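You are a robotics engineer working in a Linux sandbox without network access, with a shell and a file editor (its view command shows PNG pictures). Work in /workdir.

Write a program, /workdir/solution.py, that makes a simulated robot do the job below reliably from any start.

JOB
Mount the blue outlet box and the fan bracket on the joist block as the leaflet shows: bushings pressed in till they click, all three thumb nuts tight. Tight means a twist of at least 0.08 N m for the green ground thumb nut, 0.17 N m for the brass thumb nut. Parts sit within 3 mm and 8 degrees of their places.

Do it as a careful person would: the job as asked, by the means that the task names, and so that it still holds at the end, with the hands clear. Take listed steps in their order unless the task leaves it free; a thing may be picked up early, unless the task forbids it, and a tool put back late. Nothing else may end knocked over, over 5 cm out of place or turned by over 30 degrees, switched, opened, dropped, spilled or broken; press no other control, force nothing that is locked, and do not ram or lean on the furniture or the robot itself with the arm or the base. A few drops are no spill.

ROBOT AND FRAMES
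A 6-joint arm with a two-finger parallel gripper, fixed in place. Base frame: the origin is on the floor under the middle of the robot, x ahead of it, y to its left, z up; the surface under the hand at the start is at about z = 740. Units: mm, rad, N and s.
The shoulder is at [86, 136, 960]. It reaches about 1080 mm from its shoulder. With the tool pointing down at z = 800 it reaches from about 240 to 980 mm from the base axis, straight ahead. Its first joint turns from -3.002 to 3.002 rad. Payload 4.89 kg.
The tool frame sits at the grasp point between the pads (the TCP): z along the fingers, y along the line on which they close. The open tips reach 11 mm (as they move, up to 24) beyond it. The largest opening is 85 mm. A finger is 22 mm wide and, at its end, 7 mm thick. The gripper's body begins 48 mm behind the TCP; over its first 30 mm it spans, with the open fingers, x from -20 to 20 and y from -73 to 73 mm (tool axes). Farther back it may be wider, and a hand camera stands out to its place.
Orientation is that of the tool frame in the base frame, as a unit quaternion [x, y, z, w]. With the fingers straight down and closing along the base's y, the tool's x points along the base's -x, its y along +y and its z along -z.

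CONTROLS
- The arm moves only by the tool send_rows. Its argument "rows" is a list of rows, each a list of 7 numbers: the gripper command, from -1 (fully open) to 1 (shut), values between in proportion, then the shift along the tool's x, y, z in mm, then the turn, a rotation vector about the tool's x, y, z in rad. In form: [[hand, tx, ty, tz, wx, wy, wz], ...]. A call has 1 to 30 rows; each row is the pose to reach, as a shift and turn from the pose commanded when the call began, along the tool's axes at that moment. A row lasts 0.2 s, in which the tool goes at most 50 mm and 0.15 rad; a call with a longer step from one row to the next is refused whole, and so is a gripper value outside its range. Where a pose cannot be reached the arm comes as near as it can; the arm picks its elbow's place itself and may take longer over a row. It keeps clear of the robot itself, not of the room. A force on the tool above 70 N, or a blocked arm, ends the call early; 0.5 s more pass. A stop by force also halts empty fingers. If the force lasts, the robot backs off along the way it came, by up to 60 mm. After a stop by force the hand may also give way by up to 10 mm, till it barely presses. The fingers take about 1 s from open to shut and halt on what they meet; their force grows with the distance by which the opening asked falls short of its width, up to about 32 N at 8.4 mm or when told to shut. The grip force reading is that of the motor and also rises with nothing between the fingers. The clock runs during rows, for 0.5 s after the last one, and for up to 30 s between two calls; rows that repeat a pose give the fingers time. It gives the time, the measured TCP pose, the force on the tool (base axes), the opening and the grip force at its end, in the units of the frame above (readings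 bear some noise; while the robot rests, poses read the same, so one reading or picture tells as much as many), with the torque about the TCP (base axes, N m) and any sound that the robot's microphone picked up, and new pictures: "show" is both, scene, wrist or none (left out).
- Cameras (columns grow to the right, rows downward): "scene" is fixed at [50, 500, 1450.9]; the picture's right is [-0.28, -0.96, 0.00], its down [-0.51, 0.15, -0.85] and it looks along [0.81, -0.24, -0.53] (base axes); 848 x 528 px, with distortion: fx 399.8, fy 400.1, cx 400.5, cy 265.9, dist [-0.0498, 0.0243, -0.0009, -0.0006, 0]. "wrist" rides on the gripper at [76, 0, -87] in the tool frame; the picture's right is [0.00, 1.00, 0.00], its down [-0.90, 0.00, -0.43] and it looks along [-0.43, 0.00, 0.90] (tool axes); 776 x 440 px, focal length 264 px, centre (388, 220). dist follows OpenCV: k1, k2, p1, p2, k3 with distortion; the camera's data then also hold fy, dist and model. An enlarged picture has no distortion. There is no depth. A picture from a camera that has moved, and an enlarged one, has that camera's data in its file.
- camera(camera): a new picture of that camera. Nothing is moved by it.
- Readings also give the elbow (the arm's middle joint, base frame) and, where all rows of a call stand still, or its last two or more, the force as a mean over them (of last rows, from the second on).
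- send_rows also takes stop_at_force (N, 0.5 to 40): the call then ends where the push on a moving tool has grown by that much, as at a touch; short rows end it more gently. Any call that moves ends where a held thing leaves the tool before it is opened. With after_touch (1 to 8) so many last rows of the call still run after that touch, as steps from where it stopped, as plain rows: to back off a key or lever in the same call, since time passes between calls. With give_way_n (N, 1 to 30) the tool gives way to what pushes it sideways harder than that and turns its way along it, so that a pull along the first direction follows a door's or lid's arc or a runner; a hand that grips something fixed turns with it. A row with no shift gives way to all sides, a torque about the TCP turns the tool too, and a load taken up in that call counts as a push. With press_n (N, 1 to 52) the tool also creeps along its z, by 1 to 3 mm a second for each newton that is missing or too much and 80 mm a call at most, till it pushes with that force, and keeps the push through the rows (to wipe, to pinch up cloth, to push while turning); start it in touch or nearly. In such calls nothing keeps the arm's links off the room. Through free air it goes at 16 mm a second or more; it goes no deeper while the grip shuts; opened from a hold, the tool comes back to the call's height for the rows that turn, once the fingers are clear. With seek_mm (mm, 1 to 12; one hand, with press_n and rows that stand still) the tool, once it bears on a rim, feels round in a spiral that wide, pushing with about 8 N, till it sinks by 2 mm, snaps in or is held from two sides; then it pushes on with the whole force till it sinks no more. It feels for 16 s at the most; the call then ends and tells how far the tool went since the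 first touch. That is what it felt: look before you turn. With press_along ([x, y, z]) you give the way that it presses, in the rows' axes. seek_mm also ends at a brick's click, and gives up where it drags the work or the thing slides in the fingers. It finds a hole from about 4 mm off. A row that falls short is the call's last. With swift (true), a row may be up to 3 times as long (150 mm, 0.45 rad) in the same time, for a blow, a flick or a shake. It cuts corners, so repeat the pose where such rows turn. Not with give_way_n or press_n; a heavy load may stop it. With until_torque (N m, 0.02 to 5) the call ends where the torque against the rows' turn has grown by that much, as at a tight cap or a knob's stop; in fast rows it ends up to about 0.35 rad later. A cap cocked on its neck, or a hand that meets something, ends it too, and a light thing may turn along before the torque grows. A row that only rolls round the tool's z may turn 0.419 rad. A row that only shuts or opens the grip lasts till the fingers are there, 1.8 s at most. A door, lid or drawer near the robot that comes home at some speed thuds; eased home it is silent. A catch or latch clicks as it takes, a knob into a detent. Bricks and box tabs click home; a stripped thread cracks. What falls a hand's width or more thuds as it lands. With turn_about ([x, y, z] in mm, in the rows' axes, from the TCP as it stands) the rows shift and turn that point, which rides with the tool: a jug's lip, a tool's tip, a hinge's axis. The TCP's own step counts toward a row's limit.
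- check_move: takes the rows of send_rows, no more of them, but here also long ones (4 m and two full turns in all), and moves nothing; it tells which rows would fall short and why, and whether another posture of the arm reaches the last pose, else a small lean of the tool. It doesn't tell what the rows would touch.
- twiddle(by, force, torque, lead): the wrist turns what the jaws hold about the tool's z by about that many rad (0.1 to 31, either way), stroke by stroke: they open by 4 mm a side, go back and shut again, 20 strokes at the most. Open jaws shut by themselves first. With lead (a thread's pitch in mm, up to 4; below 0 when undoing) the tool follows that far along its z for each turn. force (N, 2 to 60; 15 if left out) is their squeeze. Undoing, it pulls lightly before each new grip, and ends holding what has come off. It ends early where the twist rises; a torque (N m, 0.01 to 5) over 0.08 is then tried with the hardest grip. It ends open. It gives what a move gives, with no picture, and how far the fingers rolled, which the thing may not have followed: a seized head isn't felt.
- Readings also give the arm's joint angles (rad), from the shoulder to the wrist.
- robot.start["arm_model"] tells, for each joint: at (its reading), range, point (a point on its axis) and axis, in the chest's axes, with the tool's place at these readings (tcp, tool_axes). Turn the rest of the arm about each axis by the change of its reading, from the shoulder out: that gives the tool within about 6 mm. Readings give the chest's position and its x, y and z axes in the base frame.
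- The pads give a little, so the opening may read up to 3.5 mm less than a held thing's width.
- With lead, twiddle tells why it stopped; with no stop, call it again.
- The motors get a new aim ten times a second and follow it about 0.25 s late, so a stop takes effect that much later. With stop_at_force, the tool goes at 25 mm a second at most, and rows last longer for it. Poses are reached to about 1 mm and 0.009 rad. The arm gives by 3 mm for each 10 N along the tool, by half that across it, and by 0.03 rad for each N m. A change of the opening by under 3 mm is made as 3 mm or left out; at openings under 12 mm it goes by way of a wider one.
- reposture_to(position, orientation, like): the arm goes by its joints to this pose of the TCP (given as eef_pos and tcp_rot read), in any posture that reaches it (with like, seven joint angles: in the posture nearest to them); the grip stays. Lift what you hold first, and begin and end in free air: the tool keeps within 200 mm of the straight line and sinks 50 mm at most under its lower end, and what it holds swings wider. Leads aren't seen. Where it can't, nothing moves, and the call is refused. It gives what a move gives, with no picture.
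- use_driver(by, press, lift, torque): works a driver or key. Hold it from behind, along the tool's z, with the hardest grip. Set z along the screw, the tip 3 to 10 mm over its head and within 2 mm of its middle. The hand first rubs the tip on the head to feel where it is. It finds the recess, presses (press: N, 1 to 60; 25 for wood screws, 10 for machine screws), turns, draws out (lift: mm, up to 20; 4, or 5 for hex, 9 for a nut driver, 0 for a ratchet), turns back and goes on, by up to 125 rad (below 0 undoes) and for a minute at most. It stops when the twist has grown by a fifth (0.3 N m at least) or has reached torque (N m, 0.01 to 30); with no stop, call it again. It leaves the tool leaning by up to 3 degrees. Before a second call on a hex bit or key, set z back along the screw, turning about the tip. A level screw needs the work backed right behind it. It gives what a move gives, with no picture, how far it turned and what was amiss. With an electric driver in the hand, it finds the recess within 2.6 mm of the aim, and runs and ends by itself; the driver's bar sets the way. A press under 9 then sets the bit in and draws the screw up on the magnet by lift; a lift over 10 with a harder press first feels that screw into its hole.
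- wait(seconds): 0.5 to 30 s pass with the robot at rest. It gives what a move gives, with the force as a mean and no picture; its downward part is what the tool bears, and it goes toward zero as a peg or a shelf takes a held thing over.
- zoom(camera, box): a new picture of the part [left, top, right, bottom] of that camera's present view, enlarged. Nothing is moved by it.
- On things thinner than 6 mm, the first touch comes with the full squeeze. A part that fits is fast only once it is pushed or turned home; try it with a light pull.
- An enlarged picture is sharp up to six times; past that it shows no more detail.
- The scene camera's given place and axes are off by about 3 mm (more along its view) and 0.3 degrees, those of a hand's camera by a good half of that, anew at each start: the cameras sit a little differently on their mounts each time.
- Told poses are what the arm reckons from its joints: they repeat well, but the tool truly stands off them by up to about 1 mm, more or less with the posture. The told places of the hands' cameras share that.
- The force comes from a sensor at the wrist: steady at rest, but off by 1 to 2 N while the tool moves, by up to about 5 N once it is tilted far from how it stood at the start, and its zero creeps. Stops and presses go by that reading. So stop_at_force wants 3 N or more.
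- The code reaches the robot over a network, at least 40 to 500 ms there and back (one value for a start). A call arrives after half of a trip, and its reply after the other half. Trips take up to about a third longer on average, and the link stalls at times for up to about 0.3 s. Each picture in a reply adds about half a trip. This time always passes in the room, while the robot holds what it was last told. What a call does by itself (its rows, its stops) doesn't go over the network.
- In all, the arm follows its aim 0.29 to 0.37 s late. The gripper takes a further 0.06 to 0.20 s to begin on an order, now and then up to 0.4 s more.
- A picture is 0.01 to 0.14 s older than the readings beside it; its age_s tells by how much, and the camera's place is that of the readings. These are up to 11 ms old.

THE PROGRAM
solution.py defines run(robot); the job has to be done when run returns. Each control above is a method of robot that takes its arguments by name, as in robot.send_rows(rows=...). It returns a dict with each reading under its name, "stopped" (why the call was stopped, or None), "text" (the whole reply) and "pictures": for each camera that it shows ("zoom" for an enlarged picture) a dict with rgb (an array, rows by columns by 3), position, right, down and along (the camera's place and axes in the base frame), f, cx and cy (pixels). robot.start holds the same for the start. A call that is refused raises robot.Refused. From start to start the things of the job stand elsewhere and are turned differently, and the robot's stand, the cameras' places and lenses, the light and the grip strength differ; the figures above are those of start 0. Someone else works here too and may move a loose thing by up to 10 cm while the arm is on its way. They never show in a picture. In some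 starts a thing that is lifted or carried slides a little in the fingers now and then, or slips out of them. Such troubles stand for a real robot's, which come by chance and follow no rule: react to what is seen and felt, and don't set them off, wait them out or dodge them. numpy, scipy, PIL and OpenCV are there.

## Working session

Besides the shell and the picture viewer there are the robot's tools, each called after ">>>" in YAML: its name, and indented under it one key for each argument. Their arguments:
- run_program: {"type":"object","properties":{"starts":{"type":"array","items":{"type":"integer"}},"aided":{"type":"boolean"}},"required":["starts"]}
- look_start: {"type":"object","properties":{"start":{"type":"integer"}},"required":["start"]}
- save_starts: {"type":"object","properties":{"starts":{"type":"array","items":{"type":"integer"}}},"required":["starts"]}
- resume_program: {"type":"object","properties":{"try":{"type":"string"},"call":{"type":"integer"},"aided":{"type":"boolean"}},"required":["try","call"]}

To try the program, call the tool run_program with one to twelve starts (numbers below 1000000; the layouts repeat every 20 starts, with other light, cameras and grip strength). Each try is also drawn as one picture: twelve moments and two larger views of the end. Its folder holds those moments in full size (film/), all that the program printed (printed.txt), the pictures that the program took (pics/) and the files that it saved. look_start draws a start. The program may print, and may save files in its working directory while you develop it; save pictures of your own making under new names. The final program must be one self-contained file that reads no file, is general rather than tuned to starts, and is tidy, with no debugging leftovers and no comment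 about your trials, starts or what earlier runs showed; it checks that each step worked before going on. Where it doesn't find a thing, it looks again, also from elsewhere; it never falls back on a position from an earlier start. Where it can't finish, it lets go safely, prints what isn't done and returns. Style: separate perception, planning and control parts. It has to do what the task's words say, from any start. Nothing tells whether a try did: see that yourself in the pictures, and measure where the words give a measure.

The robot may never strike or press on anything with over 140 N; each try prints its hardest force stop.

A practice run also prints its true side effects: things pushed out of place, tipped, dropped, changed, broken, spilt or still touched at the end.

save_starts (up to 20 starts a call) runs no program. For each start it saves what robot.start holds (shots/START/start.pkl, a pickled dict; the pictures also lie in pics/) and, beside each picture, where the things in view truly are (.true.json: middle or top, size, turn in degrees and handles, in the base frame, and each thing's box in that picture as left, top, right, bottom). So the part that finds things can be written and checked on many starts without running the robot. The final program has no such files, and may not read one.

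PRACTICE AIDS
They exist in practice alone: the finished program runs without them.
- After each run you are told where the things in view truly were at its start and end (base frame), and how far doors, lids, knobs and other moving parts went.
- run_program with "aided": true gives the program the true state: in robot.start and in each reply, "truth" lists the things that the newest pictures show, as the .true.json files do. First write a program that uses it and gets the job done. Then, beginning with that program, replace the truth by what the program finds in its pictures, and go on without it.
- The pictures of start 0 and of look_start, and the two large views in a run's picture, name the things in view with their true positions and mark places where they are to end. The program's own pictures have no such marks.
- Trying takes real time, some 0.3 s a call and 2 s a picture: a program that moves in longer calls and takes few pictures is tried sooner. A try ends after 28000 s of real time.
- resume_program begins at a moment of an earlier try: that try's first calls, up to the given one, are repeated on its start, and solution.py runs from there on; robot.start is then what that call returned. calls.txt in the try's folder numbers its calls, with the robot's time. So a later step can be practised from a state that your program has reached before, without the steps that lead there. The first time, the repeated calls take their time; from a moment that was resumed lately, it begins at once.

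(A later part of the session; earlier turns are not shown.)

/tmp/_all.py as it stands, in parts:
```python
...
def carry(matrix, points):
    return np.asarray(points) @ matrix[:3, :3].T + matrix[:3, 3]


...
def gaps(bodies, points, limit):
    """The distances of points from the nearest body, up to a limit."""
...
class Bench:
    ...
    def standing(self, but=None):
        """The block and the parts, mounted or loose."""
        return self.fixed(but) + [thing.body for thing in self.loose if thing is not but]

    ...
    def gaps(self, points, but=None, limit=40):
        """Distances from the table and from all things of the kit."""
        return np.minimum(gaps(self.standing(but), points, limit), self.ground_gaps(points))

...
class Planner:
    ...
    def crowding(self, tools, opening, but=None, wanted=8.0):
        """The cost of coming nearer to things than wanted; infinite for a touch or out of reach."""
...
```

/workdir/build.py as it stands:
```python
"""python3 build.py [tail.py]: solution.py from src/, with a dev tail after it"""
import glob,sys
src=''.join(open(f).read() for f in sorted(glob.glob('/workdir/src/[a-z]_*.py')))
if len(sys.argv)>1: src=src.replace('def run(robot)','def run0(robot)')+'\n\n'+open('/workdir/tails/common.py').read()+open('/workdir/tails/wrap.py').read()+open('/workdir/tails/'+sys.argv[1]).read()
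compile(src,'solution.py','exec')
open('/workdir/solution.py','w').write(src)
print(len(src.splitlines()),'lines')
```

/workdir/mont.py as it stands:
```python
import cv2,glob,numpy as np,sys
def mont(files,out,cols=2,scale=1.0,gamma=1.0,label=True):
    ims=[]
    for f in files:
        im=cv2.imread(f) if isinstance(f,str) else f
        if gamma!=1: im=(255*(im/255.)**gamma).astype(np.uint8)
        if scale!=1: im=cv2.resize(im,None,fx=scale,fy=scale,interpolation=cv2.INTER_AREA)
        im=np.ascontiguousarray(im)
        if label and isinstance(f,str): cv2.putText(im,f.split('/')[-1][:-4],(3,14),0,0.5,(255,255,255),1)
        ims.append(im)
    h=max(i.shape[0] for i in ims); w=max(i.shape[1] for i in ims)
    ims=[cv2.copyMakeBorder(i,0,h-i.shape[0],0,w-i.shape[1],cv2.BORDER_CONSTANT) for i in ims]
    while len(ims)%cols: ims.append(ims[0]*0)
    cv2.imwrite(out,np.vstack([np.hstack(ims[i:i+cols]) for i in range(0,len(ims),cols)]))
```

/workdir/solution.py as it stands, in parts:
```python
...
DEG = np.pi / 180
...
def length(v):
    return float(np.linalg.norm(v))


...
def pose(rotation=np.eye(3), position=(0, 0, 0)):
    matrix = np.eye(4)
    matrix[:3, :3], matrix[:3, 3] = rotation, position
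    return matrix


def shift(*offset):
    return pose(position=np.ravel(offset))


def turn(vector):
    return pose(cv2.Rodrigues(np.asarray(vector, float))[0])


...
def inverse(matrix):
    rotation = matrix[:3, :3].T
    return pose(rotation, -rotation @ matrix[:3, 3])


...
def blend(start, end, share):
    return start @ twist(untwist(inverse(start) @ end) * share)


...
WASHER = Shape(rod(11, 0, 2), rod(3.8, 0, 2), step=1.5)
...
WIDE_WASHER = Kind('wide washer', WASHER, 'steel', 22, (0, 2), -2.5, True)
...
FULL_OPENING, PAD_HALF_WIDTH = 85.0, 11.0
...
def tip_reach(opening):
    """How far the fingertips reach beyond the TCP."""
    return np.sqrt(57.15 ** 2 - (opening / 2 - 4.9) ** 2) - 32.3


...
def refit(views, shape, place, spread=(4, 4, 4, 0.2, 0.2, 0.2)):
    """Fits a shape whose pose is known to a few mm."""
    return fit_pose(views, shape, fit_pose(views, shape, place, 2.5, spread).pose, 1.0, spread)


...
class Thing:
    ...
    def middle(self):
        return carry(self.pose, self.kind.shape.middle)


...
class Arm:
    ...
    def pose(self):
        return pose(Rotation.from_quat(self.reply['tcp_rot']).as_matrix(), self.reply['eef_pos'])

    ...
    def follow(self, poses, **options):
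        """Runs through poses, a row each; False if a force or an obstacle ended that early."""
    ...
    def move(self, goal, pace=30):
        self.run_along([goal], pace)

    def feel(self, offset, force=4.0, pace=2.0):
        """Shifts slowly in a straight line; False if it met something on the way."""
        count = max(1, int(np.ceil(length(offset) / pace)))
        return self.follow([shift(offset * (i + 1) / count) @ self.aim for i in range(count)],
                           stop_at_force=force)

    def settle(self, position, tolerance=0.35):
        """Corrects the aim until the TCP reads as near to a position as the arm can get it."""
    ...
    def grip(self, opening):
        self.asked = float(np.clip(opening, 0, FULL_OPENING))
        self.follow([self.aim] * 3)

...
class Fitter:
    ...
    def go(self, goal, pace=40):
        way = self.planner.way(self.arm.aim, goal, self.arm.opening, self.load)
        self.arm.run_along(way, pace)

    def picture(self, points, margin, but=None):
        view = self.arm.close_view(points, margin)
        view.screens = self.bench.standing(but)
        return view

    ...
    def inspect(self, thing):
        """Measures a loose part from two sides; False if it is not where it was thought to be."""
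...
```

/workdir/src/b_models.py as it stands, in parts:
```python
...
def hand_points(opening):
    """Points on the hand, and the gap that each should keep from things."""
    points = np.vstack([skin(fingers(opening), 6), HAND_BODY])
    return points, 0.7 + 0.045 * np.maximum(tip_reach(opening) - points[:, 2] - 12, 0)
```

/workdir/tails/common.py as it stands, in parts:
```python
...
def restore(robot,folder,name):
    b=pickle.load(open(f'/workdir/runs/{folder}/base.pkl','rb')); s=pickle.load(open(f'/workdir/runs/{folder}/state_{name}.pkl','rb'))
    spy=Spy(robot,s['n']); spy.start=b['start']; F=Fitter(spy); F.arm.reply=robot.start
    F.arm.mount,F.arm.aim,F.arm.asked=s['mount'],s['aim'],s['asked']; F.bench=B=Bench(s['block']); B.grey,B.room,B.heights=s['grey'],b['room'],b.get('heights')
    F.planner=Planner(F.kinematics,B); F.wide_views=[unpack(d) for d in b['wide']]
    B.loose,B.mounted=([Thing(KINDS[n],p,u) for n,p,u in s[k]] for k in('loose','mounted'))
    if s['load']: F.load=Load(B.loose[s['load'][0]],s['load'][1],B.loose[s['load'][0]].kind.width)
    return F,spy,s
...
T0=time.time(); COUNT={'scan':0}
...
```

```bash
cd /workdir && cat > tails/scoopx.py <<'E'

FLAT=(4,4,0.01,1e-4,1e-4,1e-4)
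def scoop_tool(P,facing,lean,xoff):
    part=shift(P[:3,3])@turn(facing*Z)
    return part@shift(xoff,0,2)@turn((np.pi+lean*DEG)*Y)@shift(PAD_HALF_WIDTH if lean else 0,0,-tip_reach(22))
def attempt(F,t,facing,lean=20,press=0.7,squeeze=(18,),xoff=1.5,pn=None,opening=30,lift=12):
    A=F.arm; xoff=xoff if lean else 0
    A.grip(opening); tool=scoop_tool(t.pose,facing,lean,xoff)
    A.move(tool@shift(0,0,-28),30)
    v=F.picture(t.middle,19,t); fit=refit([v],WASHER,t.pose,FLAT); moved=length((fit.pose-t.pose)[:2,3])
    if fit.support<0.3: print('lost?',fit.support); assert F.inspect(t); return attempt(F,t,facing,lean,press,squeeze,xoff,pn,opening,lift)
    t.pose=fit.pose; tool=scoop_tool(t.pose,facing,lean,xoff)
    A.move(shift(4*Z)@tool,15); A.settle(tool[:3,3]+4*Z,0.5); idle=A.force
    A.feel(-3*Z,5); A.feel(-6*Z,3,0.5); z0=A.pose[2,3]
    A.follow([shift(-press*Z)@A.aim]*3); f1=(A.force-idle)[2]; z1=A.pose[2,3]; off=(inverse(tool)@A.pose)[:2,3]; stop=''
    roll=A.pose[2,1]/DEG
    for o in squeeze:
        A.asked=o
        if pn: A.follow([A.aim]*4,press_n=pn,press_along=(A.aim[:3,:3].T@-Z).tolist()); A.aim=A.pose
        else: A.follow([A.aim]*3)
        stop+=str(A.reply['stopped'] or '')[17:50]
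    o2,g2,z2,f2=A.opening,A.reply['finger_force'],A.pose[2,3],(A.force-idle)[2]
    up=shift(lift*Z)@A.aim
    A.follow([blend(A.aim,up,s) for s in (0.1,0.3,0.6,1,1)]); stop+=' L:'+str(A.reply['stopped'])[17:40] if A.reply['stopped'] else ''
    A.follow([up]*2)
    ok=A.opening>19.3 and A.reply['finger_force']>3 and A.opening>A.asked+0.5
    print(f"  {'OK  ' if ok else 'FAIL'} mv{moved:.1f} z0 {z0:.1f} z1 {z1:.1f} f1 {f1:.0f} off {off.round(1)} roll {roll:.1f} | o {o2} g {g2:.0f} dz {z2-z1:.1f} f {f2:.0f} | o {A.opening} g {A.reply['finger_force']:.0f} {stop}")
    if ok:
        t.pose=shift((A.pose-tool)[:2,3][0],(A.pose-tool)[:2,3][1],0)@t.pose
        A.follow([shift(-(lift-1.5-max(press,0))*Z)@up]*3)
    A.grip(opening)
    return ok
def run(robot):
    F,spy,s=restore(robot,'053_start231','step8'); A=F.arm; F.arm.robot=robot
    A.aim=A.pose; A.asked=A.opening
    t=min((t for t in F.bench.loose if t.kind is WIDE_WASHER),key=lambda t:length(t.middle[:2]-(550,355)))
    t.pose=shift(550.6,355.8,748.0)
    F.go(scoop_tool(t.pose,0,20,1.5)@shift(0,0,-40))
    for name,how in PLAN:
        print(name,how); n=0
        for facing in FACINGS:
            try: n+=attempt(F,t,facing*DEG,**how)
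            except Trouble as e: print('  trouble',e); A.aim=A.pose; A.move(shift(20*Z)@A.aim)
        print('=>',name,n,'of',len(FACINGS),f'real {time.time()-T0:.0f}')
    A.move(shift(60*Z)@A.aim)
FACINGS=(15,-15,-45,-75)
PLAN=[('now',{}),('hard',dict(squeeze=(13,))),('off',dict(squeeze=(13,),press=-0.5)),
 ('str13',dict(lean=0,squeeze=(13,))),('str18',dict(lean=0)),('strP',dict(lean=0,press=3)),('P',dict(press=3)),
 ('soft',dict(squeeze=(26,23,20))),('l10',dict(lean=10)),('pn',dict(pn=8)),('x4',dict(xoff=4))]
E
python3 build.py scoopx.py
```

```text
2449 lines
```

>>> resume_program:
  try: "053_start231"
  call: 694

```text
start 231: the program ran to its end; ended at 2987 s after 572 calls; force stops 3, the hardest at 70 N; side effects: none; picture: runs/055_start231/film.png
truly, at the start (base frame, mm): blue outlet box middle [315.0, 629.0, 768.0], turned -45.0 degrees; steel spacer middle [143.0, 601.0, 767.0], turned -151.0 degrees; rubber isolator middle [470.0, 594.0, 749.0], turned 156.0 degrees; wide washer middle [600.0, 288.0, 759.0], turned -45.0 degrees; steel spacer middle [164.0, 469.0, 758.0], turned 85.0 degrees; rubber isolator middle [644.0, 169.0, 753.0], turned 25.0 degrees; wide washer middle [557.0, 246.0, 759.0], turned -45.0 degrees; ball seat bracket middle [655.0, 337.0, 774.0], turned -45.0 degrees; green ground thumb nut middle [177.0, 559.0, 756.0], turned -135.0 degrees; cable bushing middle [178.0, 684.0, 758.0], turned 65.0 degrees; brass thumb nut middle [646.0, 243.0, 756.0], turned 135.0 degrees; cable bushing middle [331.0, 797.0, 749.0], turned -112.0 degrees; brass thumb nut middle [603.0, 200.0, 756.0], turned 135.0 degrees; joist block middle [416.0, 430.0, 803.0], turned -45.0 degrees; grey kit board middle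 [433.0, 448.0, 751.0], turned -45.0 degrees
truly, at the end (base frame, mm): blue outlet box middle [416.0, 431.0, 814.0], turned -44.0 degrees; steel spacer middle [356.0, 431.0, 816.0], turned -158.0 degrees; wide washer middle [533.0, 366.0, 750.0], turned 55.0 degrees; steel spacer middle [474.0, 432.0, 816.0], turned -66.0 degrees; rubber isolator middle [474.0, 431.0, 838.0], turned -27.0 degrees; wide washer middle [557.0, 246.0, 759.0], turned -45.0 degrees; ball seat bracket middle [415.0, 432.0, 868.0], turned 0.0 degrees; green ground thumb nut middle [416.0, 431.0, 810.0], turned 82.0 degrees; cable bushing middle [416.0, 391.0, 801.0], turned 73.0 degrees; cable bushing middle [415.0, 470.0, 801.0], turned -89.0 degrees; joist block middle [416.0, 431.0, 803.0], turned -45.0 degrees; grey kit board middle [434.0, 448.0, 751.0], turned -45.0 degrees; outlet box leaflet middle [636.0, 664.0, 873.0], turned -43.0 degrees; blue plug middle [822.0, 103.0, 746.0], turned -136.0 degrees; green plug middle [847.0, 129.0, 746.0], turned -136.0 degrees; red plug middle [873.0, 154.0, 746.0], turned -136.0 degrees
| o 17.6 g 0  the held thing left the tool; th
  FAIL mv2.8 z0 774.7 z1 774.6 f1 7 off [-1.1  0.1] roll -0.0 | o 17.3 g 4 dz 0.5 f 8 | o 19.2 g 0 
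lost? 0.11903595788159925
  inspect [1, 2] wide washer [538.8 356.9 749.8] [538.78 356.9  748.78] T0.0 Y0.1 sure 0.76 hover 0.9 guesses [0, 0]
  FAIL mv0.2 z0 774.4 z1 774.3 f1 7 off [-1.3  0.2] roll -0.2 | o 14.4 g 0 dz 2.1 f 13 | o 17.9 g 0  L: the held thing left th
  FAIL mv2.2 z0 774.5 z1 774.4 f1 7 off [-1.   0.3] roll -0.1 | o 20.8 g 18 dz 0.7 f 10 | o 17.6 g 0  L: the held thing left th
=> P 0 of 4 real 4341
soft {'squeeze': (26, 23, 20)}
  OK   mv1.7 z0 774.6 z1 774.5 f1 4 off [-0.8 -0.2] roll -0.0 | o 20.8 g 6 dz 0.4 f 6 | o 20.8 g 6 
  FAIL mv0.6 z0 774.6 z1 774.5 f1 2 off [-1.9 -0.2] roll -0.2 | o 21.1 g 2 dz 0.6 f 4 | o 19.5 g 0 
  FAIL mv1.0 z0 774.4 z1 774.7 f1 3 off [-0.9  0. ] roll -0.1 | o 20.5 g 2 dz 0.5 f 5 | o 19.5 g 0 
  FAIL mv1.8 z0 775.9 z1 775.7 f1 2 off [-0.2 -0.4] roll -0.5 | o 20.5 g 1 dz -0.1 f 4 | o 19.8 g 0 
=> soft 1 of 4 real 4716
l10 {'lean': 10}
  FAIL mv2.0 z0 779.7 z1 779.7 f1 3 off [0.2 0.4] roll -0.2 | o 17.9 g 0 dz -0.9 f 0 | o 17.9 g 0 
  FAIL mv0.2 z0 778.8 z1 778.7 f1 3 off [-0.  -0.3] roll -0.3 | o 17.9 g 0 dz 0.0 f 3 | o 17.9 g 0 
  FAIL mv0.1 z0 773.8 z1 773.8 f1 6 off [-1.   0.1] roll -0.1 | o 20.5 g 7 dz 1.6 f 5 | o 17.6 g 0  the held thing left the tool; th L: the held thing left th
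  FAIL mv2.3 z0 778.9 z1 778.9 f1 5 off [ 0.2 -0. ] roll -0.1 | o 17.6 g 0 dz 0.1 f 7 | o 17.6 g 0 
=> l10 0 of 4 real 4953
pn {'pn': 8}
  OK   mv0.3 z0 777.9 z1 777.8 f1 2 off [-0.7 -0. ] roll -0.2 | o 20.8 g 19 dz -1.9 f -0 | o 20.8 g 20  the force on the tool passed its
  OK   mv0.3 z0 776.0 z1 776.0 f1 3 off [-0.6 -0.2] roll 0.3 | o 20.8 g 18 dz -0.6 f 9 | o 20.8 g 18 
  OK   mv0.3 z0 774.7 z1 774.5 f1 5 off [-1.   0.9] roll -0.0 | o 20.8 g 18 dz 0.7 f 11 | o 20.8 g 18 
  FAIL mv0.8 z0 775.5 z1 775.4 f1 3 off [-1.   0.3] roll -0.2 | o 19.5 g 1 dz 0.8 f 10 | o 19.2 g 0 
=> pn 3 of 4 real 5260
x4 {'xoff': 4}
  FAIL mv3.3 z0 778.3 z1 778.2 f1 3 off [0.1 0.2] roll 0.3 | o 17.9 g 0 dz -1.0 f -0 | o 17.9 g 0 
  FAIL mv0.4 z0 776.0 z1 776.0 f1 3 off [-1.  -0.1] roll -0.0 | o 17.6 g 0 dz 0.6 f -1 | o 17.6 g 0  the held thing left the tool; th
  FAIL mv1.9 z0 774.7 z1 774.5 f1 3 off [-1.2  0.7] roll 0.2 | o 19.8 g 19 dz 0.7 f 3 | o 18.2 g 0  L: the held thing left th
  FAIL mv1.9 z0 777.3 z1 777.2 f1 4 off [-0.7  0.2] roll -0.0 | o 18.2 g 0 dz -0.3 f 0 | o 18.2 g 0 
=> x4 0 of 4 real 5440
```

```bash
cd /workdir; head -42 runs/055_start231/printed.txt | cut -c1-170
```

```text
now {}
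  FAIL mv0.1 z0 774.3 z1 774.3 f1 3 off [-0.9 -0.1] roll -0.0 | o 14.7 g 1 dz 2.5 f 8 | o 17.6 g 0  L: the held thing left th
  FAIL mv1.4 z0 774.5 z1 774.8 f1 2 off [-0.3  0.3] roll -0.2 | o 17.9 g 0 dz 2.3 f 1 | o 17.9 g 0  the held thing left the tool; th
  FAIL mv1.3 z0 774.5 z1 774.5 f1 3 off [-0.6  0.5] roll -0.1 | o 15.7 g 0 dz 2.2 f 7 | o 18.2 g 0  L: the held thing left th
  OK   mv1.4 z0 774.4 z1 774.4 f1 6 off [-1.1  0.5] roll -0.1 | o 20.8 g 17 dz 0.5 f 6 | o 20.8 g 17 
=> now 1 of 4 real 2598
hard {'squeeze': (13,)}
  FAIL mv0.6 z0 774.7 z1 774.7 f1 4 off [-0.9 -0.4] roll -0.0 | o 12.5 g 0 dz 2.0 f 9 | o 12.8 g 0 
  FAIL mv0.9 z0 774.6 z1 774.6 f1 3 off [-1.1 -0.4] roll 0.0 | o 12.8 g 0 dz 2.7 f 1 | o 12.8 g 0  the held thing left the tool; th
  FAIL mv0.9 z0 774.7 z1 774.7 f1 2 off [-0.8  0.4] roll 0.1 | o 12.8 g 0 dz 1.8 f 8 | o 12.8 g 0 
  OK   mv1.5 z0 774.6 z1 774.5 f1 2 off [-0.6  0.2] roll 0.1 | o 20.8 g 40 dz 0.6 f 4 | o 20.8 g 40 
=> hard 1 of 4 real 2880
off {'squeeze': (13,), 'press': -0.5}
  FAIL mv0.1 z0 774.3 z1 774.3 f1 -0 off [-1.2  0.3] roll 0.1 | o 13.1 g 0 dz 2.8 f 5 | o 13.1 g 0 
  FAIL mv0.6 z0 774.6 z1 774.6 f1 -0 off [-1.  -0.1] roll -0.2 | o 13.1 g 0 dz 2.4 f 4 | o 13.1 g 0 
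  FAIL mv1.2 z0 774.4 z1 774.5 f1 -0 off [-1.  -0.2] roll -0.1 | o 13.1 g 0 dz 2.1 f 5 | o 13.1 g 0 
  OK   mv1.6 z0 774.5 z1 774.5 f1 0 off [-0.4 -0.2] roll 0.1 | o 20.8 g 40 dz 0.6 f -0 | o 20.8 g 40 
=> off 1 of 4 real 3093
str13 {'lean': 0, 'squeeze': (13,)}
  FAIL mv0.5 z0 772.2 z1 772.2 f1 4 off [0.3 0.6] roll 0.1 | o 13.1 g 0 dz 2.7 f 8 | o 13.1 g 0 
  FAIL mv0.3 z0 772.3 z1 772.3 f1 3 off [-0.1 -0.4] roll 0.0 | o 12.8 g 0 dz 2.4 f 10 | o 12.8 g 0 
  FAIL mv0.6 z0 772.1 z1 772.0 f1 6 off [ 0.3 -0.3] roll -0.1 | o 13.1 g 2 dz 2.8 f 9 | o 12.8 g 0 
  FAIL mv0.3 z0 772.1 z1 772.3 f1 3 off [1.3 0.3] roll -0.0 | o 12.8 g 0 dz 2.4 f 9 | o 12.8 g 0 
=> str13 0 of 4 real 3446
str18 {'lean': 0}
  FAIL mv0.4 z0 772.3 z1 772.4 f1 2 off [-0.3 -0.1] roll -0.1 | o 17.9 g 0 dz 2.0 f 9 | o 17.6 g 0 
  FAIL mv0.7 z0 772.2 z1 772.3 f1 3 off [0.  0.2] roll 0.0 | o 17.9 g 0 dz 2.1 f 7 | o 17.9 g 0 
  FAIL mv0.5 z0 772.3 z1 772.3 f1 2 off [ 0.2 -0. ] roll 0.0 | o 18.2 g 0 dz 2.2 f 9 | o 17.9 g 0 
  FAIL mv0.2 z0 772.1 z1 772.1 f1 2 off [ 0.  -0.2] roll 0.1 | o 18.2 g 1 dz 2.5 f 8 | o 17.9 g 0 
=> str18 0 of 4 real 3799
strP {'lean': 0, 'press': 3}
  FAIL mv0.4 z0 772.3 z1 772.3 f1 8 off [-0.5 -0.1] roll -0.0 | o 16.0 g 2 dz 2.2 f 13 | o 18.2 g 0 
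  FAIL mv0.5 z0 772.0 z1 771.9 f1 7 off [-0.3  0.8] roll 0.0 | o 14.4 g 2 dz 2.7 f 12 | o 17.9 g 0 
  FAIL mv0.3 z0 772.3 z1 772.3 f1 7 off [0.6 0.6] roll -0.1 | o 10.2 g 0 dz 2.3 f 14 | o 17.6 g 0 
  FAIL mv1.3 z0 772.2 z1 772.1 f1 7 off [-0.2  0.3] roll 0.3 | o 18.2 g 2 dz 2.2 f 12 | o 17.9 g 0 
=> strP 0 of 4 real 4064
P {'press': 3}
  FAIL mv0.1 z0 774.5 z1 774.5 f1 8 off [-1.   0.5] roll 0.0 | o 13.4 g 0 dz 2.5 f 3 | o 17.6 g 0  the held thing left the tool; th
  FAIL mv2.8 z0 774.7 z1 774.6 f1 7 off [-1.1  0.1] roll -0.0 | o 17.3 g 4 dz 0.5 f 8 | o 19.2 g 0 
lost? 0.11903595788159925
  inspect [1, 2] wide washer [538.8 356.9 749.8] [538.78 356.9  748.78] T0.0 Y0.1 sure 0.76 hover 0.9 guesses [0, 0]
  FAIL mv0.2 z0 774.4 z1 774.3 f1 7 off [-1.3  0.2] roll -0.2 | o 14.4 g 0 dz 2.1 f 13 | o 17.9 g 0  L: the held thing left th
```

```bash
cd /workdir && ls runs | sed -n '/^03[3-9]/p' | tr '\n' ' '; ls tails; for d in runs/03[4-7]*; do echo "== $d $(wc -l < $d/calls.txt) $(head -1 $d/calls.txt)"; done; for d in runs/036* runs/037*; do awk '/^def run\(robot\)/,0' $d/solution.py | head -50; done
```

```text
033_start120 034_start120 035_start120 036_start121 037_start121 038_start128 038_start130 038_start132 038_start133 039_start132 clr.py
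collect.py
common.py
dbg.py
drops.py
full.py
m1.py
m2.py
m3.py
m4.py
res.py
scoopx.py
survey.py
tq.py
tq1.py
wrap.py
== runs/034_start120 631 1 0.2 s camera
== runs/035_start120 664 1 0.2 s camera
== runs/036_start121 436 1 0.1 s camera
== runs/037_start121 412 1 0.1 s camera
def run(robot):
    F,spy,s=restore(robot,'027_start121','step4'); spy.n=349; F.arm.aim=F.arm.pose; F.arm.asked=F.arm.opening; A=F.arm
    F.get_clear()
    t=[x for x in F.bench.loose if x.kind is STEEL_SPACER][-1]; t.pose=shift(499.5,-216,804.6)@turn(np.pi/2*Y)
    try:
        F.carry_out(STEPS[5])
    except Trouble as e: print('STOP',e)
    F.stand_back()
def run(robot):
    F,spy,s=restore(robot,'027_start121','step4'); spy.n=349; F.arm.aim=F.arm.pose; F.arm.asked=F.arm.opening; A=F.arm
    F.get_clear()
    t=[x for x in F.bench.loose if x.kind is STEEL_SPACER][-1]; t.pose=shift(499.5,-216,804.6)@turn(np.pi/2*Y)
    try:
        F.carry_out(STEPS[5])
    except Trouble as e: print('STOP',e)
    F.stand_back()
```

```bash
cd /workdir && for d in runs/03[0-4]*; do echo "== $d $(wc -l < $d/calls.txt)"; done; for d in runs/033* runs/034*; do awk '/^def go_on/,0' $d/solution.py | tail -n +4 | head -45; grep -v "^   \[" $d/printed.txt | tail -40 | cut -c1-160; done
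```

```text
== runs/030_start120 627
== runs/031_start120 718
== runs/032_start120 629
== runs/033_start120 651
== runs/034_start120 631


def run0(robot):
    fitter, left = Fitter(robot), list(STEPS)
    try:
        fitter.get_ready()
        while left:
            fitter.carry_out(left[0])
            left.pop(0)
        print('All parts are mounted; the bushings have clicked and the nuts are tight.')
    except Trouble as trouble:
        print(f'Stopped: {trouble}. Not mounted: ' + ', '.join(step.kind.name for step in left) + '.')
    try:
        if fitter.planner:
            fitter.stand_back()
    except Trouble as trouble:
        print(f'The hand could not stand back: {trouble}.')

def run(robot):
    F,spy,s=restore(robot,'031_start120','step8'); spy.n=588; F.arm.aim=F.arm.pose; F.arm.asked=F.arm.opening; A=F.arm
    F.get_clear()
    t=Thing(WIDE_WASHER,shift(587.3,-434.6,748.3)); F.bench.loose=[x for x in F.bench.loose if x.kind is not WIDE_WASHER or x.middle[0]<600]+[t]
    def st(tag): print('   ',tag,'aim',A.aim[2,3].round(2),'p',A.pose[:3,3],'F',A.force,'o',A.opening,A.reply['finger_force'],str(A.reply['stopped'])[:50])
    for z,ask in ((773.3,20.5),(772.6,20.5),(771.5,20.5),(772.9,17)):
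        if not F.inspect(t): print('lost'); return
        A.grip(27); goal=shift(*t.middle[:2],781)@hand_down(0); F.go(shift(30*Z)@goal); A.move(goal); A.settle(goal[:3,3])
        A.follow([shift((z-781)*k/4*Z)@A.aim for k in (1,2,3,4,4,4)]); st(f'down {z}')
        A.grip(ask); st('closed'); A.follow([A.aim]*3); st('rest')
        A.follow([shift(k*Z)@A.aim for k in (1,2,4,8,12,12)]); st('up')
        note('w',F.picture(t.middle,25),WASHER,t.pose)
        if A.opening>21:
            A.follow([shift(-k*Z)@A.aim for k in (4,8,10,10)]); A.grip(30)
        A.move(shift(30*Z)@goal)
  inspect [1, 2] wide washer [ 587.1 -434.2  749.8] [ 587.09 -434.25  748.8 ] T0.0 Y-0.0 sure 0.73 hover 0.4 guesses [0, 0]
    down 773.3 aim 773.86 p [ 587.2 -434.   773.2] F [-0.4  0.8  1.3] o 26.4 0.0 None
    closed aim 773.86 p [ 587.3 -434.2  774. ] F [-0.3  0.9  2.2] o 20.8 0.0 None
    rest aim 773.86 p [ 587.3 -434.3  774. ] F [-0.4  0.7  2.2] o 20.8 0.0 None
    up aim 785.86 p [ 587.2 -434.   785.6] F [-0.3  0.6  0.8] o 20.8 0.1 None
  inspect [4, 5] wide washer [ 587.3 -434.   749.9] [ 587.27 -433.98  748.88] T0.0 Y0.0 sure 0.74 hover 0.5 guesses [0, 0]
    down 772.6 aim 772.88 p [ 587.8 -434.5  772.8] F [-0.3  0.2  1.4] o 26.9 0.2 None
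    closed aim 772.88 p [ 587.8 -434.3  774. ] F [-0.9  0.7  4. ] o 20.3 0.1 None
    rest aim 772.88 p [ 587.8 -434.3  774. ] F [-1.   0.7  4. ] o 20.3 0.0 None
    up aim 784.88 p [ 587.7 -434.2  785.2] F [-0.3  0.5  0.7] o 20.8 0.1 None
  inspect [7, 8] wide washer [ 586.9 -434.1  750.2] [ 586.92 -434.07  749.24] T0.0 Y0.1 sure 0.71 hover 0.9 guesses [0, 0]
    down 771.5 aim 771.99 p [ 587.2 -434.1  772.4] F [-0.7  0.8  3.2] o 26.9 0.2 None
    closed aim 771.99 p [ 587.  -434.4  773.9] F [-1.3  0.6  6.5] o 20.8 0.5 None
    rest aim 771.99 p [ 587.  -434.4  773.9] F [-1.4  0.7  6.4] o 20.8 0.2 None
    up aim 783.99 p [ 586.8 -434.   783.6] F [-0.5 -0.2  0.7] o 20.8 0.1 None
  inspect [10, 11] wide washer [ 587.3 -434.4  749.6] [ 587.26 -434.45  748.6 ] T0.0 Y0.0 sure 0.72 hover 0.2 guesses [0, 0]
    down 772.9 aim 773.18 p [ 587.1 -434.1  772.6] F [-0.2  0.4  1.6] o 26.9 0.1 None
    closed aim 773.18 p [ 587.4 -434.4  774.8] F [-0.6  0.7  5.3] o 16.3 0.0 None
    rest aim 773.18 p [ 587.4 -434.4  774.8] F [-0.5  0.7  5.4] o 16.3 0.1 None
    up aim 785.18 p [ 587.5 -434.5  785. ] F [-0.4  0.4  0.7] o 16.8 0.0 None


def run0(robot):
    fitter, left = Fitter(robot), list(STEPS)
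    try:
        fitter.get_ready()
        while left:
            fitter.carry_out(left[0])
            left.pop(0)
        print('All parts are mounted; the bushings have clicked and the nuts are tight.')
    except Trouble as trouble:
        print(f'Stopped: {trouble}. Not mounted: ' + ', '.join(step.kind.name for step in left) + '.')
    try:
        if fitter.planner:
            fitter.stand_back()
    except Trouble as trouble:
        print(f'The hand could not stand back: {trouble}.')

def run(robot):
    F,spy,s=restore(robot,'031_start120','step8'); spy.n=588; F.arm.aim=F.arm.pose; F.arm.asked=F.arm.opening; A=F.arm
    F.get_clear()
    t=Thing(WIDE_WASHER,shift(587.3,-434.6,748.3)); F.bench.loose=[x for x in F.bench.loose if x.kind is not WIDE_WASHER or x.middle[0]<600]+[t]
    def st(tag): print('   ',tag,'aim',A.aim[2,3].round(2),'p',A.pose[:3,3],'Fz',A.force[2],'o',A.opening,A.reply['finger_force'],str(A.reply['stopped'])[:50])
    for pitch,press,ask in ((0,20,19),(20,3,19),(45,3,19),(45,12,19)):
        if not F.inspect(t): print('lost'); return
        A.grip(27); R=hand_down(-0.35)@turn(pitch*DEG*Y); corner=carry(R,[(x,0,tip_reach(22)) for x in (-11,11)]); c=corner.mean(0) if pitch==0 else corner[np.argmin(corner[:,2])]
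        goal=shift(np.r_[t.middle[:2],747.9+8]-c)@R; F.go(shift(30*Z)@goal); A.move(goal); A.settle(goal[:3,3]); idle=A.force[2]
        A.feel(-12*Z,3,0.5); A.follow([A.aim]*2); st(f'pitch {pitch} touch')
        for _ in range(3):
            miss=press-(A.force[2]-idle)
            if miss>1: A.follow([shift(-miss*0.25*Z)@A.aim]*4)
        st('pressed'); A.grip(ask); st('closed')
        up=0.3*max(0,A.force[2]-idle)
        A.follow([shift(k*Z)@A.aim for k in (up/2,up,up+1,up+2,up+4,up+8,up+12,up+12)]); st('up')
        note('w',F.picture(t.middle,25),WASHER,t.pose)
        if A.opening>21:
            A.follow([shift(-k*Z)@A.aim for k in (4,8,10,10)]); A.grip(30)
        A.move(shift(30*Z)@goal)
  inspect [1, 2] wide washer [ 587.3 -434.5  749.7] [ 587.29 -434.48  748.7 ] T0.0 Y-0.0 sure 0.74 hover 0.3 guesses [0, 0]
    pitch 0 touch aim 772.56 p [ 587.7 -434.6  772.5] Fz 2.0 o 26.9 0.1 None
    pressed aim 764.69 p [ 587.6 -434.7  772.5] Fz 18.8 o 27.2 1.9 None
    closed aim 764.69 p [ 587.9 -434.5  774.4] Fz 22.3 o 17.6 3.3 None
    up aim 783.14 p [ 587.4 -434.3  782.9] Fz 0.7 o 20.0 0.1 None
  inspect [4, 5] wide washer [ 586.5 -433.8  750.2] [ 586.54 -433.84  749.24] T0.0 Y0.0 sure 0.72 hover 0.9 guesses [0, 0]
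    pitch 20 touch aim 774.92 p [ 584.5 -433.   774.9] Fz 0.9 o 27.2 0.0 None
    pressed aim 774.22 p [ 584.9 -433.2  774.9] Fz 8.0 o 27.2 0.6 None
    closed aim 774.22 p [ 585.  -433.2  775.3] Fz 7.4 o 20.8 20.2 None
    up aim 788.23 p [ 584.8 -432.8  787.6] Fz 0.4 o 20.8 20.4 None
  inspect [7, 8] wide washer [ 585.  -454.4  747. ] [ 585.03 -454.42  746.04] T0.0 Y0.0 sure 0.00 hover -2.3 guesses [0, 0]
lost
```

```bash
cd /workdir && python3 - <<'E'
s=open('tails/scoopx.py').read()
s=s[:s.index('    F.go(scoop_tool(t.pose,0,20')]
s=s.replace("A.move(tool@shift(0,0,-28),30)","F.go(tool@shift(0,0,-28))")
s+='''    for name,how in PLAN:
        print(name,how); n=0
        free=[f for f in range(-180,180,15) if F.planner.crowding([scoop_tool(t.pose,f*DEG,how['lean'],0)@shift(0,0,-b) for b in (0,30)],30,t,wanted=0)==0
              and gaps(F.bench.standing(t),carry(scoop_tool(t.pose,f*DEG,how['lean'],0),hand_points(30)[0]),30).min()>12]
        use=[free[int(i)] for i in np.linspace(0,len(free)-1,4)]; print('  facings',free,use)
        for facing in use:
            try: n+=attempt(F,t,facing*DEG,**how)
            except Trouble as e: print('  trouble',e); A.aim=A.pose; A.move(shift(20*Z)@A.aim)
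        print('=>',name,n,'of 4',f'real {time.time()-T0:.0f}')
        if time.time()-T0>1500: break
    A.move(shift(60*Z)@A.aim)
PLAN=[('45',dict(lean=45,xoff=-1.5,press=0.3)),('35',dict(lean=35,xoff=-1,press=0.3)),('20',dict(lean=20,xoff=-0.7,press=0.3)),
 ('45h',dict(lean=45,xoff=-0.5,press=-0.3,squeeze=(13,)))]
'''
s=s.replace("    F,spy,s=restore(","    global T0; T0=time.time()\n    F,spy,s=restore(")
open('tails/scoopy.py','w').write(s)
E
python3 build.py scoopy.py
```

```text
2451 lines
```

>>> resume_program:
  try: "053_start231"
  call: 694

```text
start 231: the program ran to its end; ended at 2387 s after 217 calls; force stops 0; side effects: none; picture: runs/056_start231/film.png
truly, at the start (base frame, mm): blue outlet box middle [315.0, 629.0, 768.0], turned -45.0 degrees; steel spacer middle [143.0, 601.0, 767.0], turned -151.0 degrees; rubber isolator middle [470.0, 594.0, 749.0], turned 156.0 degrees; wide washer middle [600.0, 288.0, 759.0], turned -45.0 degrees; steel spacer middle [164.0, 469.0, 758.0], turned 85.0 degrees; rubber isolator middle [644.0, 169.0, 753.0], turned 25.0 degrees; wide washer middle [557.0, 246.0, 759.0], turned -45.0 degrees; ball seat bracket middle [655.0, 337.0, 774.0], turned -45.0 degrees; green ground thumb nut middle [177.0, 559.0, 756.0], turned -135.0 degrees; cable bushing middle [178.0, 684.0, 758.0], turned 65.0 degrees; brass thumb nut middle [646.0, 243.0, 756.0], turned 135.0 degrees; cable bushing middle [331.0, 797.0, 749.0], turned -112.0 degrees; brass thumb nut middle [603.0, 200.0, 756.0], turned 135.0 degrees; joist block middle [416.0, 430.0, 803.0], turned -45.0 degrees; grey kit board middle [433.0, 448.0, 751.0], turned -45.0 degrees
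truly, at the end (base frame, mm): blue outlet box middle [416.0, 431.0, 814.0], turned -44.0 degrees; wide washer middle [562.0, 347.0, 750.0], turned 48.0 degrees; steel spacer middle [475.0, 429.0, 816.0], turned -73.0 degrees; rubber isolator middle [475.0, 430.0, 838.0], turned -33.0 degrees; wide washer middle [557.0, 246.0, 759.0], turned -45.0 degrees; ball seat bracket middle [415.0, 431.0, 868.0], turned 0.0 degrees; green ground thumb nut middle [416.0, 431.0, 810.0], turned 82.0 degrees; cable bushing middle [417.0, 391.0, 801.0], turned 72.0 degrees; brass thumb nut middle [646.0, 243.0, 756.0], turned 135.0 degrees; cable bushing middle [416.0, 470.0, 801.0], turned -89.0 degrees; brass thumb nut middle [603.0, 200.0, 756.0], turned 135.0 degrees; joist block middle [416.0, 430.0, 803.0], turned -45.0 degrees; grey kit board middle [434.0, 448.0, 751.0], turned -45.0 degrees; outlet box leaflet middle [636.0, 664.0, 873.0], turned -43.0 degrees
, 0, 15] [-105, -75, -30, 15]
  OK   mv0.7 z0 773.3 z1 773.3 f1 -0 off [-1.2 -0. ] roll 0.0 | o 20.8 g 18 dz 0.4 f 3 | o 20.8 g 18 
  OK   mv0.7 z0 773.3 z1 773.3 f1 0 off [-1.5  0.2] roll -0.1 | o 20.8 g 18 dz 0.4 f 3 | o 20.8 g 18 
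  OK   mv0.4 z0 773.2 z1 773.2 f1 0 off [-1.6  0.6] roll -0.2 | o 21.1 g 17 dz 0.4 f 3 | o 21.1 g 18 
  OK   mv0.3 z0 773.2 z1 773.2 f1 -0 off [-1.7 -0.1] roll -0.1 | o 20.8 g 18 dz 0.9 f 3 | o 20.8 g 18 
=> 45 4 of 4 real 202
35 {'lean': 35, 'xoff': -1, 'press': 0.3}
  facings [-105, -90, -75, -60, -45, -30, -15, 0, 15] [-105, -75, -30, 15]
  OK   mv1.1 z0 774.3 z1 774.3 f1 0 off [-1.3 -0.1] roll -0.2 | o 20.8 g 17 dz 0.7 f 4 | o 20.8 g 17 
  OK   mv1.2 z0 774.4 z1 774.4 f1 -0 off [-1.3  0.3] roll -0.1 | o 20.8 g 20 dz 0.5 f 3 | o 20.8 g 20 
  OK   mv1.6 z0 774.4 z1 774.4 f1 1 off [-1.1 -0.1] roll -0.3 | o 20.8 g 18 dz 0.6 f 3 | o 20.8 g 19 
  FAIL mv0.7 z0 774.4 z1 774.4 f1 -0 off [-1.4  0.4] roll -0.0 | o 17.9 g 0 dz 2.3 f 1 | o 17.9 g 0  the held thing left the tool; th
=> 35 3 of 4 real 395
20 {'lean': 20, 'xoff': -0.7, 'press': 0.3}
  facings [-60, -45, -30] [-60, -60, -45, -30]
  OK   mv0.5 z0 774.5 z1 774.9 f1 -0 off [ 0.  -0.3] roll 0.3 | o 20.8 g 16 dz 0.4 f 3 | o 20.8 g 17 
  OK   mv0.4 z0 774.5 z1 774.6 f1 -0 off [-0.9  0.1] roll 0.3 | o 20.8 g 18 dz 0.6 f 3 | o 20.8 g 18 
  FAIL mv0.5 z0 774.5 z1 774.6 f1 0 off [-0.6 -0.2] roll 0.1 | o 15.7 g 0 dz 0.6 f 1 | o 18.2 g 0  the held thing left the tool; th
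lost? 0.024629778096099945
  inspect [1, 2] wide washer [558.1 342.3 749.5] [558.14 342.3  748.52] T0.0 Y-0.0 sure 0.75 hover 0.6 guesses [0, 0]
  OK   mv0.2 z0 774.5 z1 774.5 f1 0 off [-1.7  0.5] roll -0.1 | o 20.8 g 17 dz 0.4 f 3 | o 20.8 g 17 
=> 20 3 of 4 real 607
45h {'lean': 45, 'xoff': -0.5, 'press': -0.3, 'squeeze': (13,)}
  facings [-135, -120, -105, -90, -75, -60, -45, -30, -15, 0, 15, 30, 45] [-135, -75, -15, 45]
  OK   mv1.1 z0 773.3 z1 773.3 f1 0 off [-2.1  0.3] roll 0.1 | o 20.8 g 40 dz 0.5 f -0 | o 20.8 g 39 
  FAIL mv0.4 z0 773.2 z1 773.2 f1 1 off [-1.9 -0. ] roll 0.2 | o 13.1 g 0 dz 2.4 f 2 | o 13.1 g 0  the held thing left the tool; th
lost? 0.14078738513317682
  inspect [3, 4] wide washer [562.5 345.6 749.8] [562.49 345.56 748.85] T0.0 Y0.2 sure 0.73 hover 1.0 guesses [0, 0]
  OK   mv0.4 z0 773.2 z1 773.2 f1 0 off [-2.  -0.2] roll 0.2 | o 21.1 g 39 dz 0.9 f 1 | o 21.1 g 39 
  OK   mv0.2 z0 773.1 z1 773.1 f1 -0 off [-2.3 -0. ] roll -0.0 | o 20.8 g 38 dz 0.7 f 0 | o 20.8 g 38 
=> 45h 3 of 4 real 795
```

```bash
cd /workdir && python3 - <<'E'
import glob
from mont import mont
fs=[f for f in sorted(glob.glob('runs/054_start244/pics/*.png')) if 600<=int(f.split('/')[-1][:3])<=760]
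mont(fs[:56],'/tmp/m.png',8,0.24,0.8)
E
```

```text
(no output)
```

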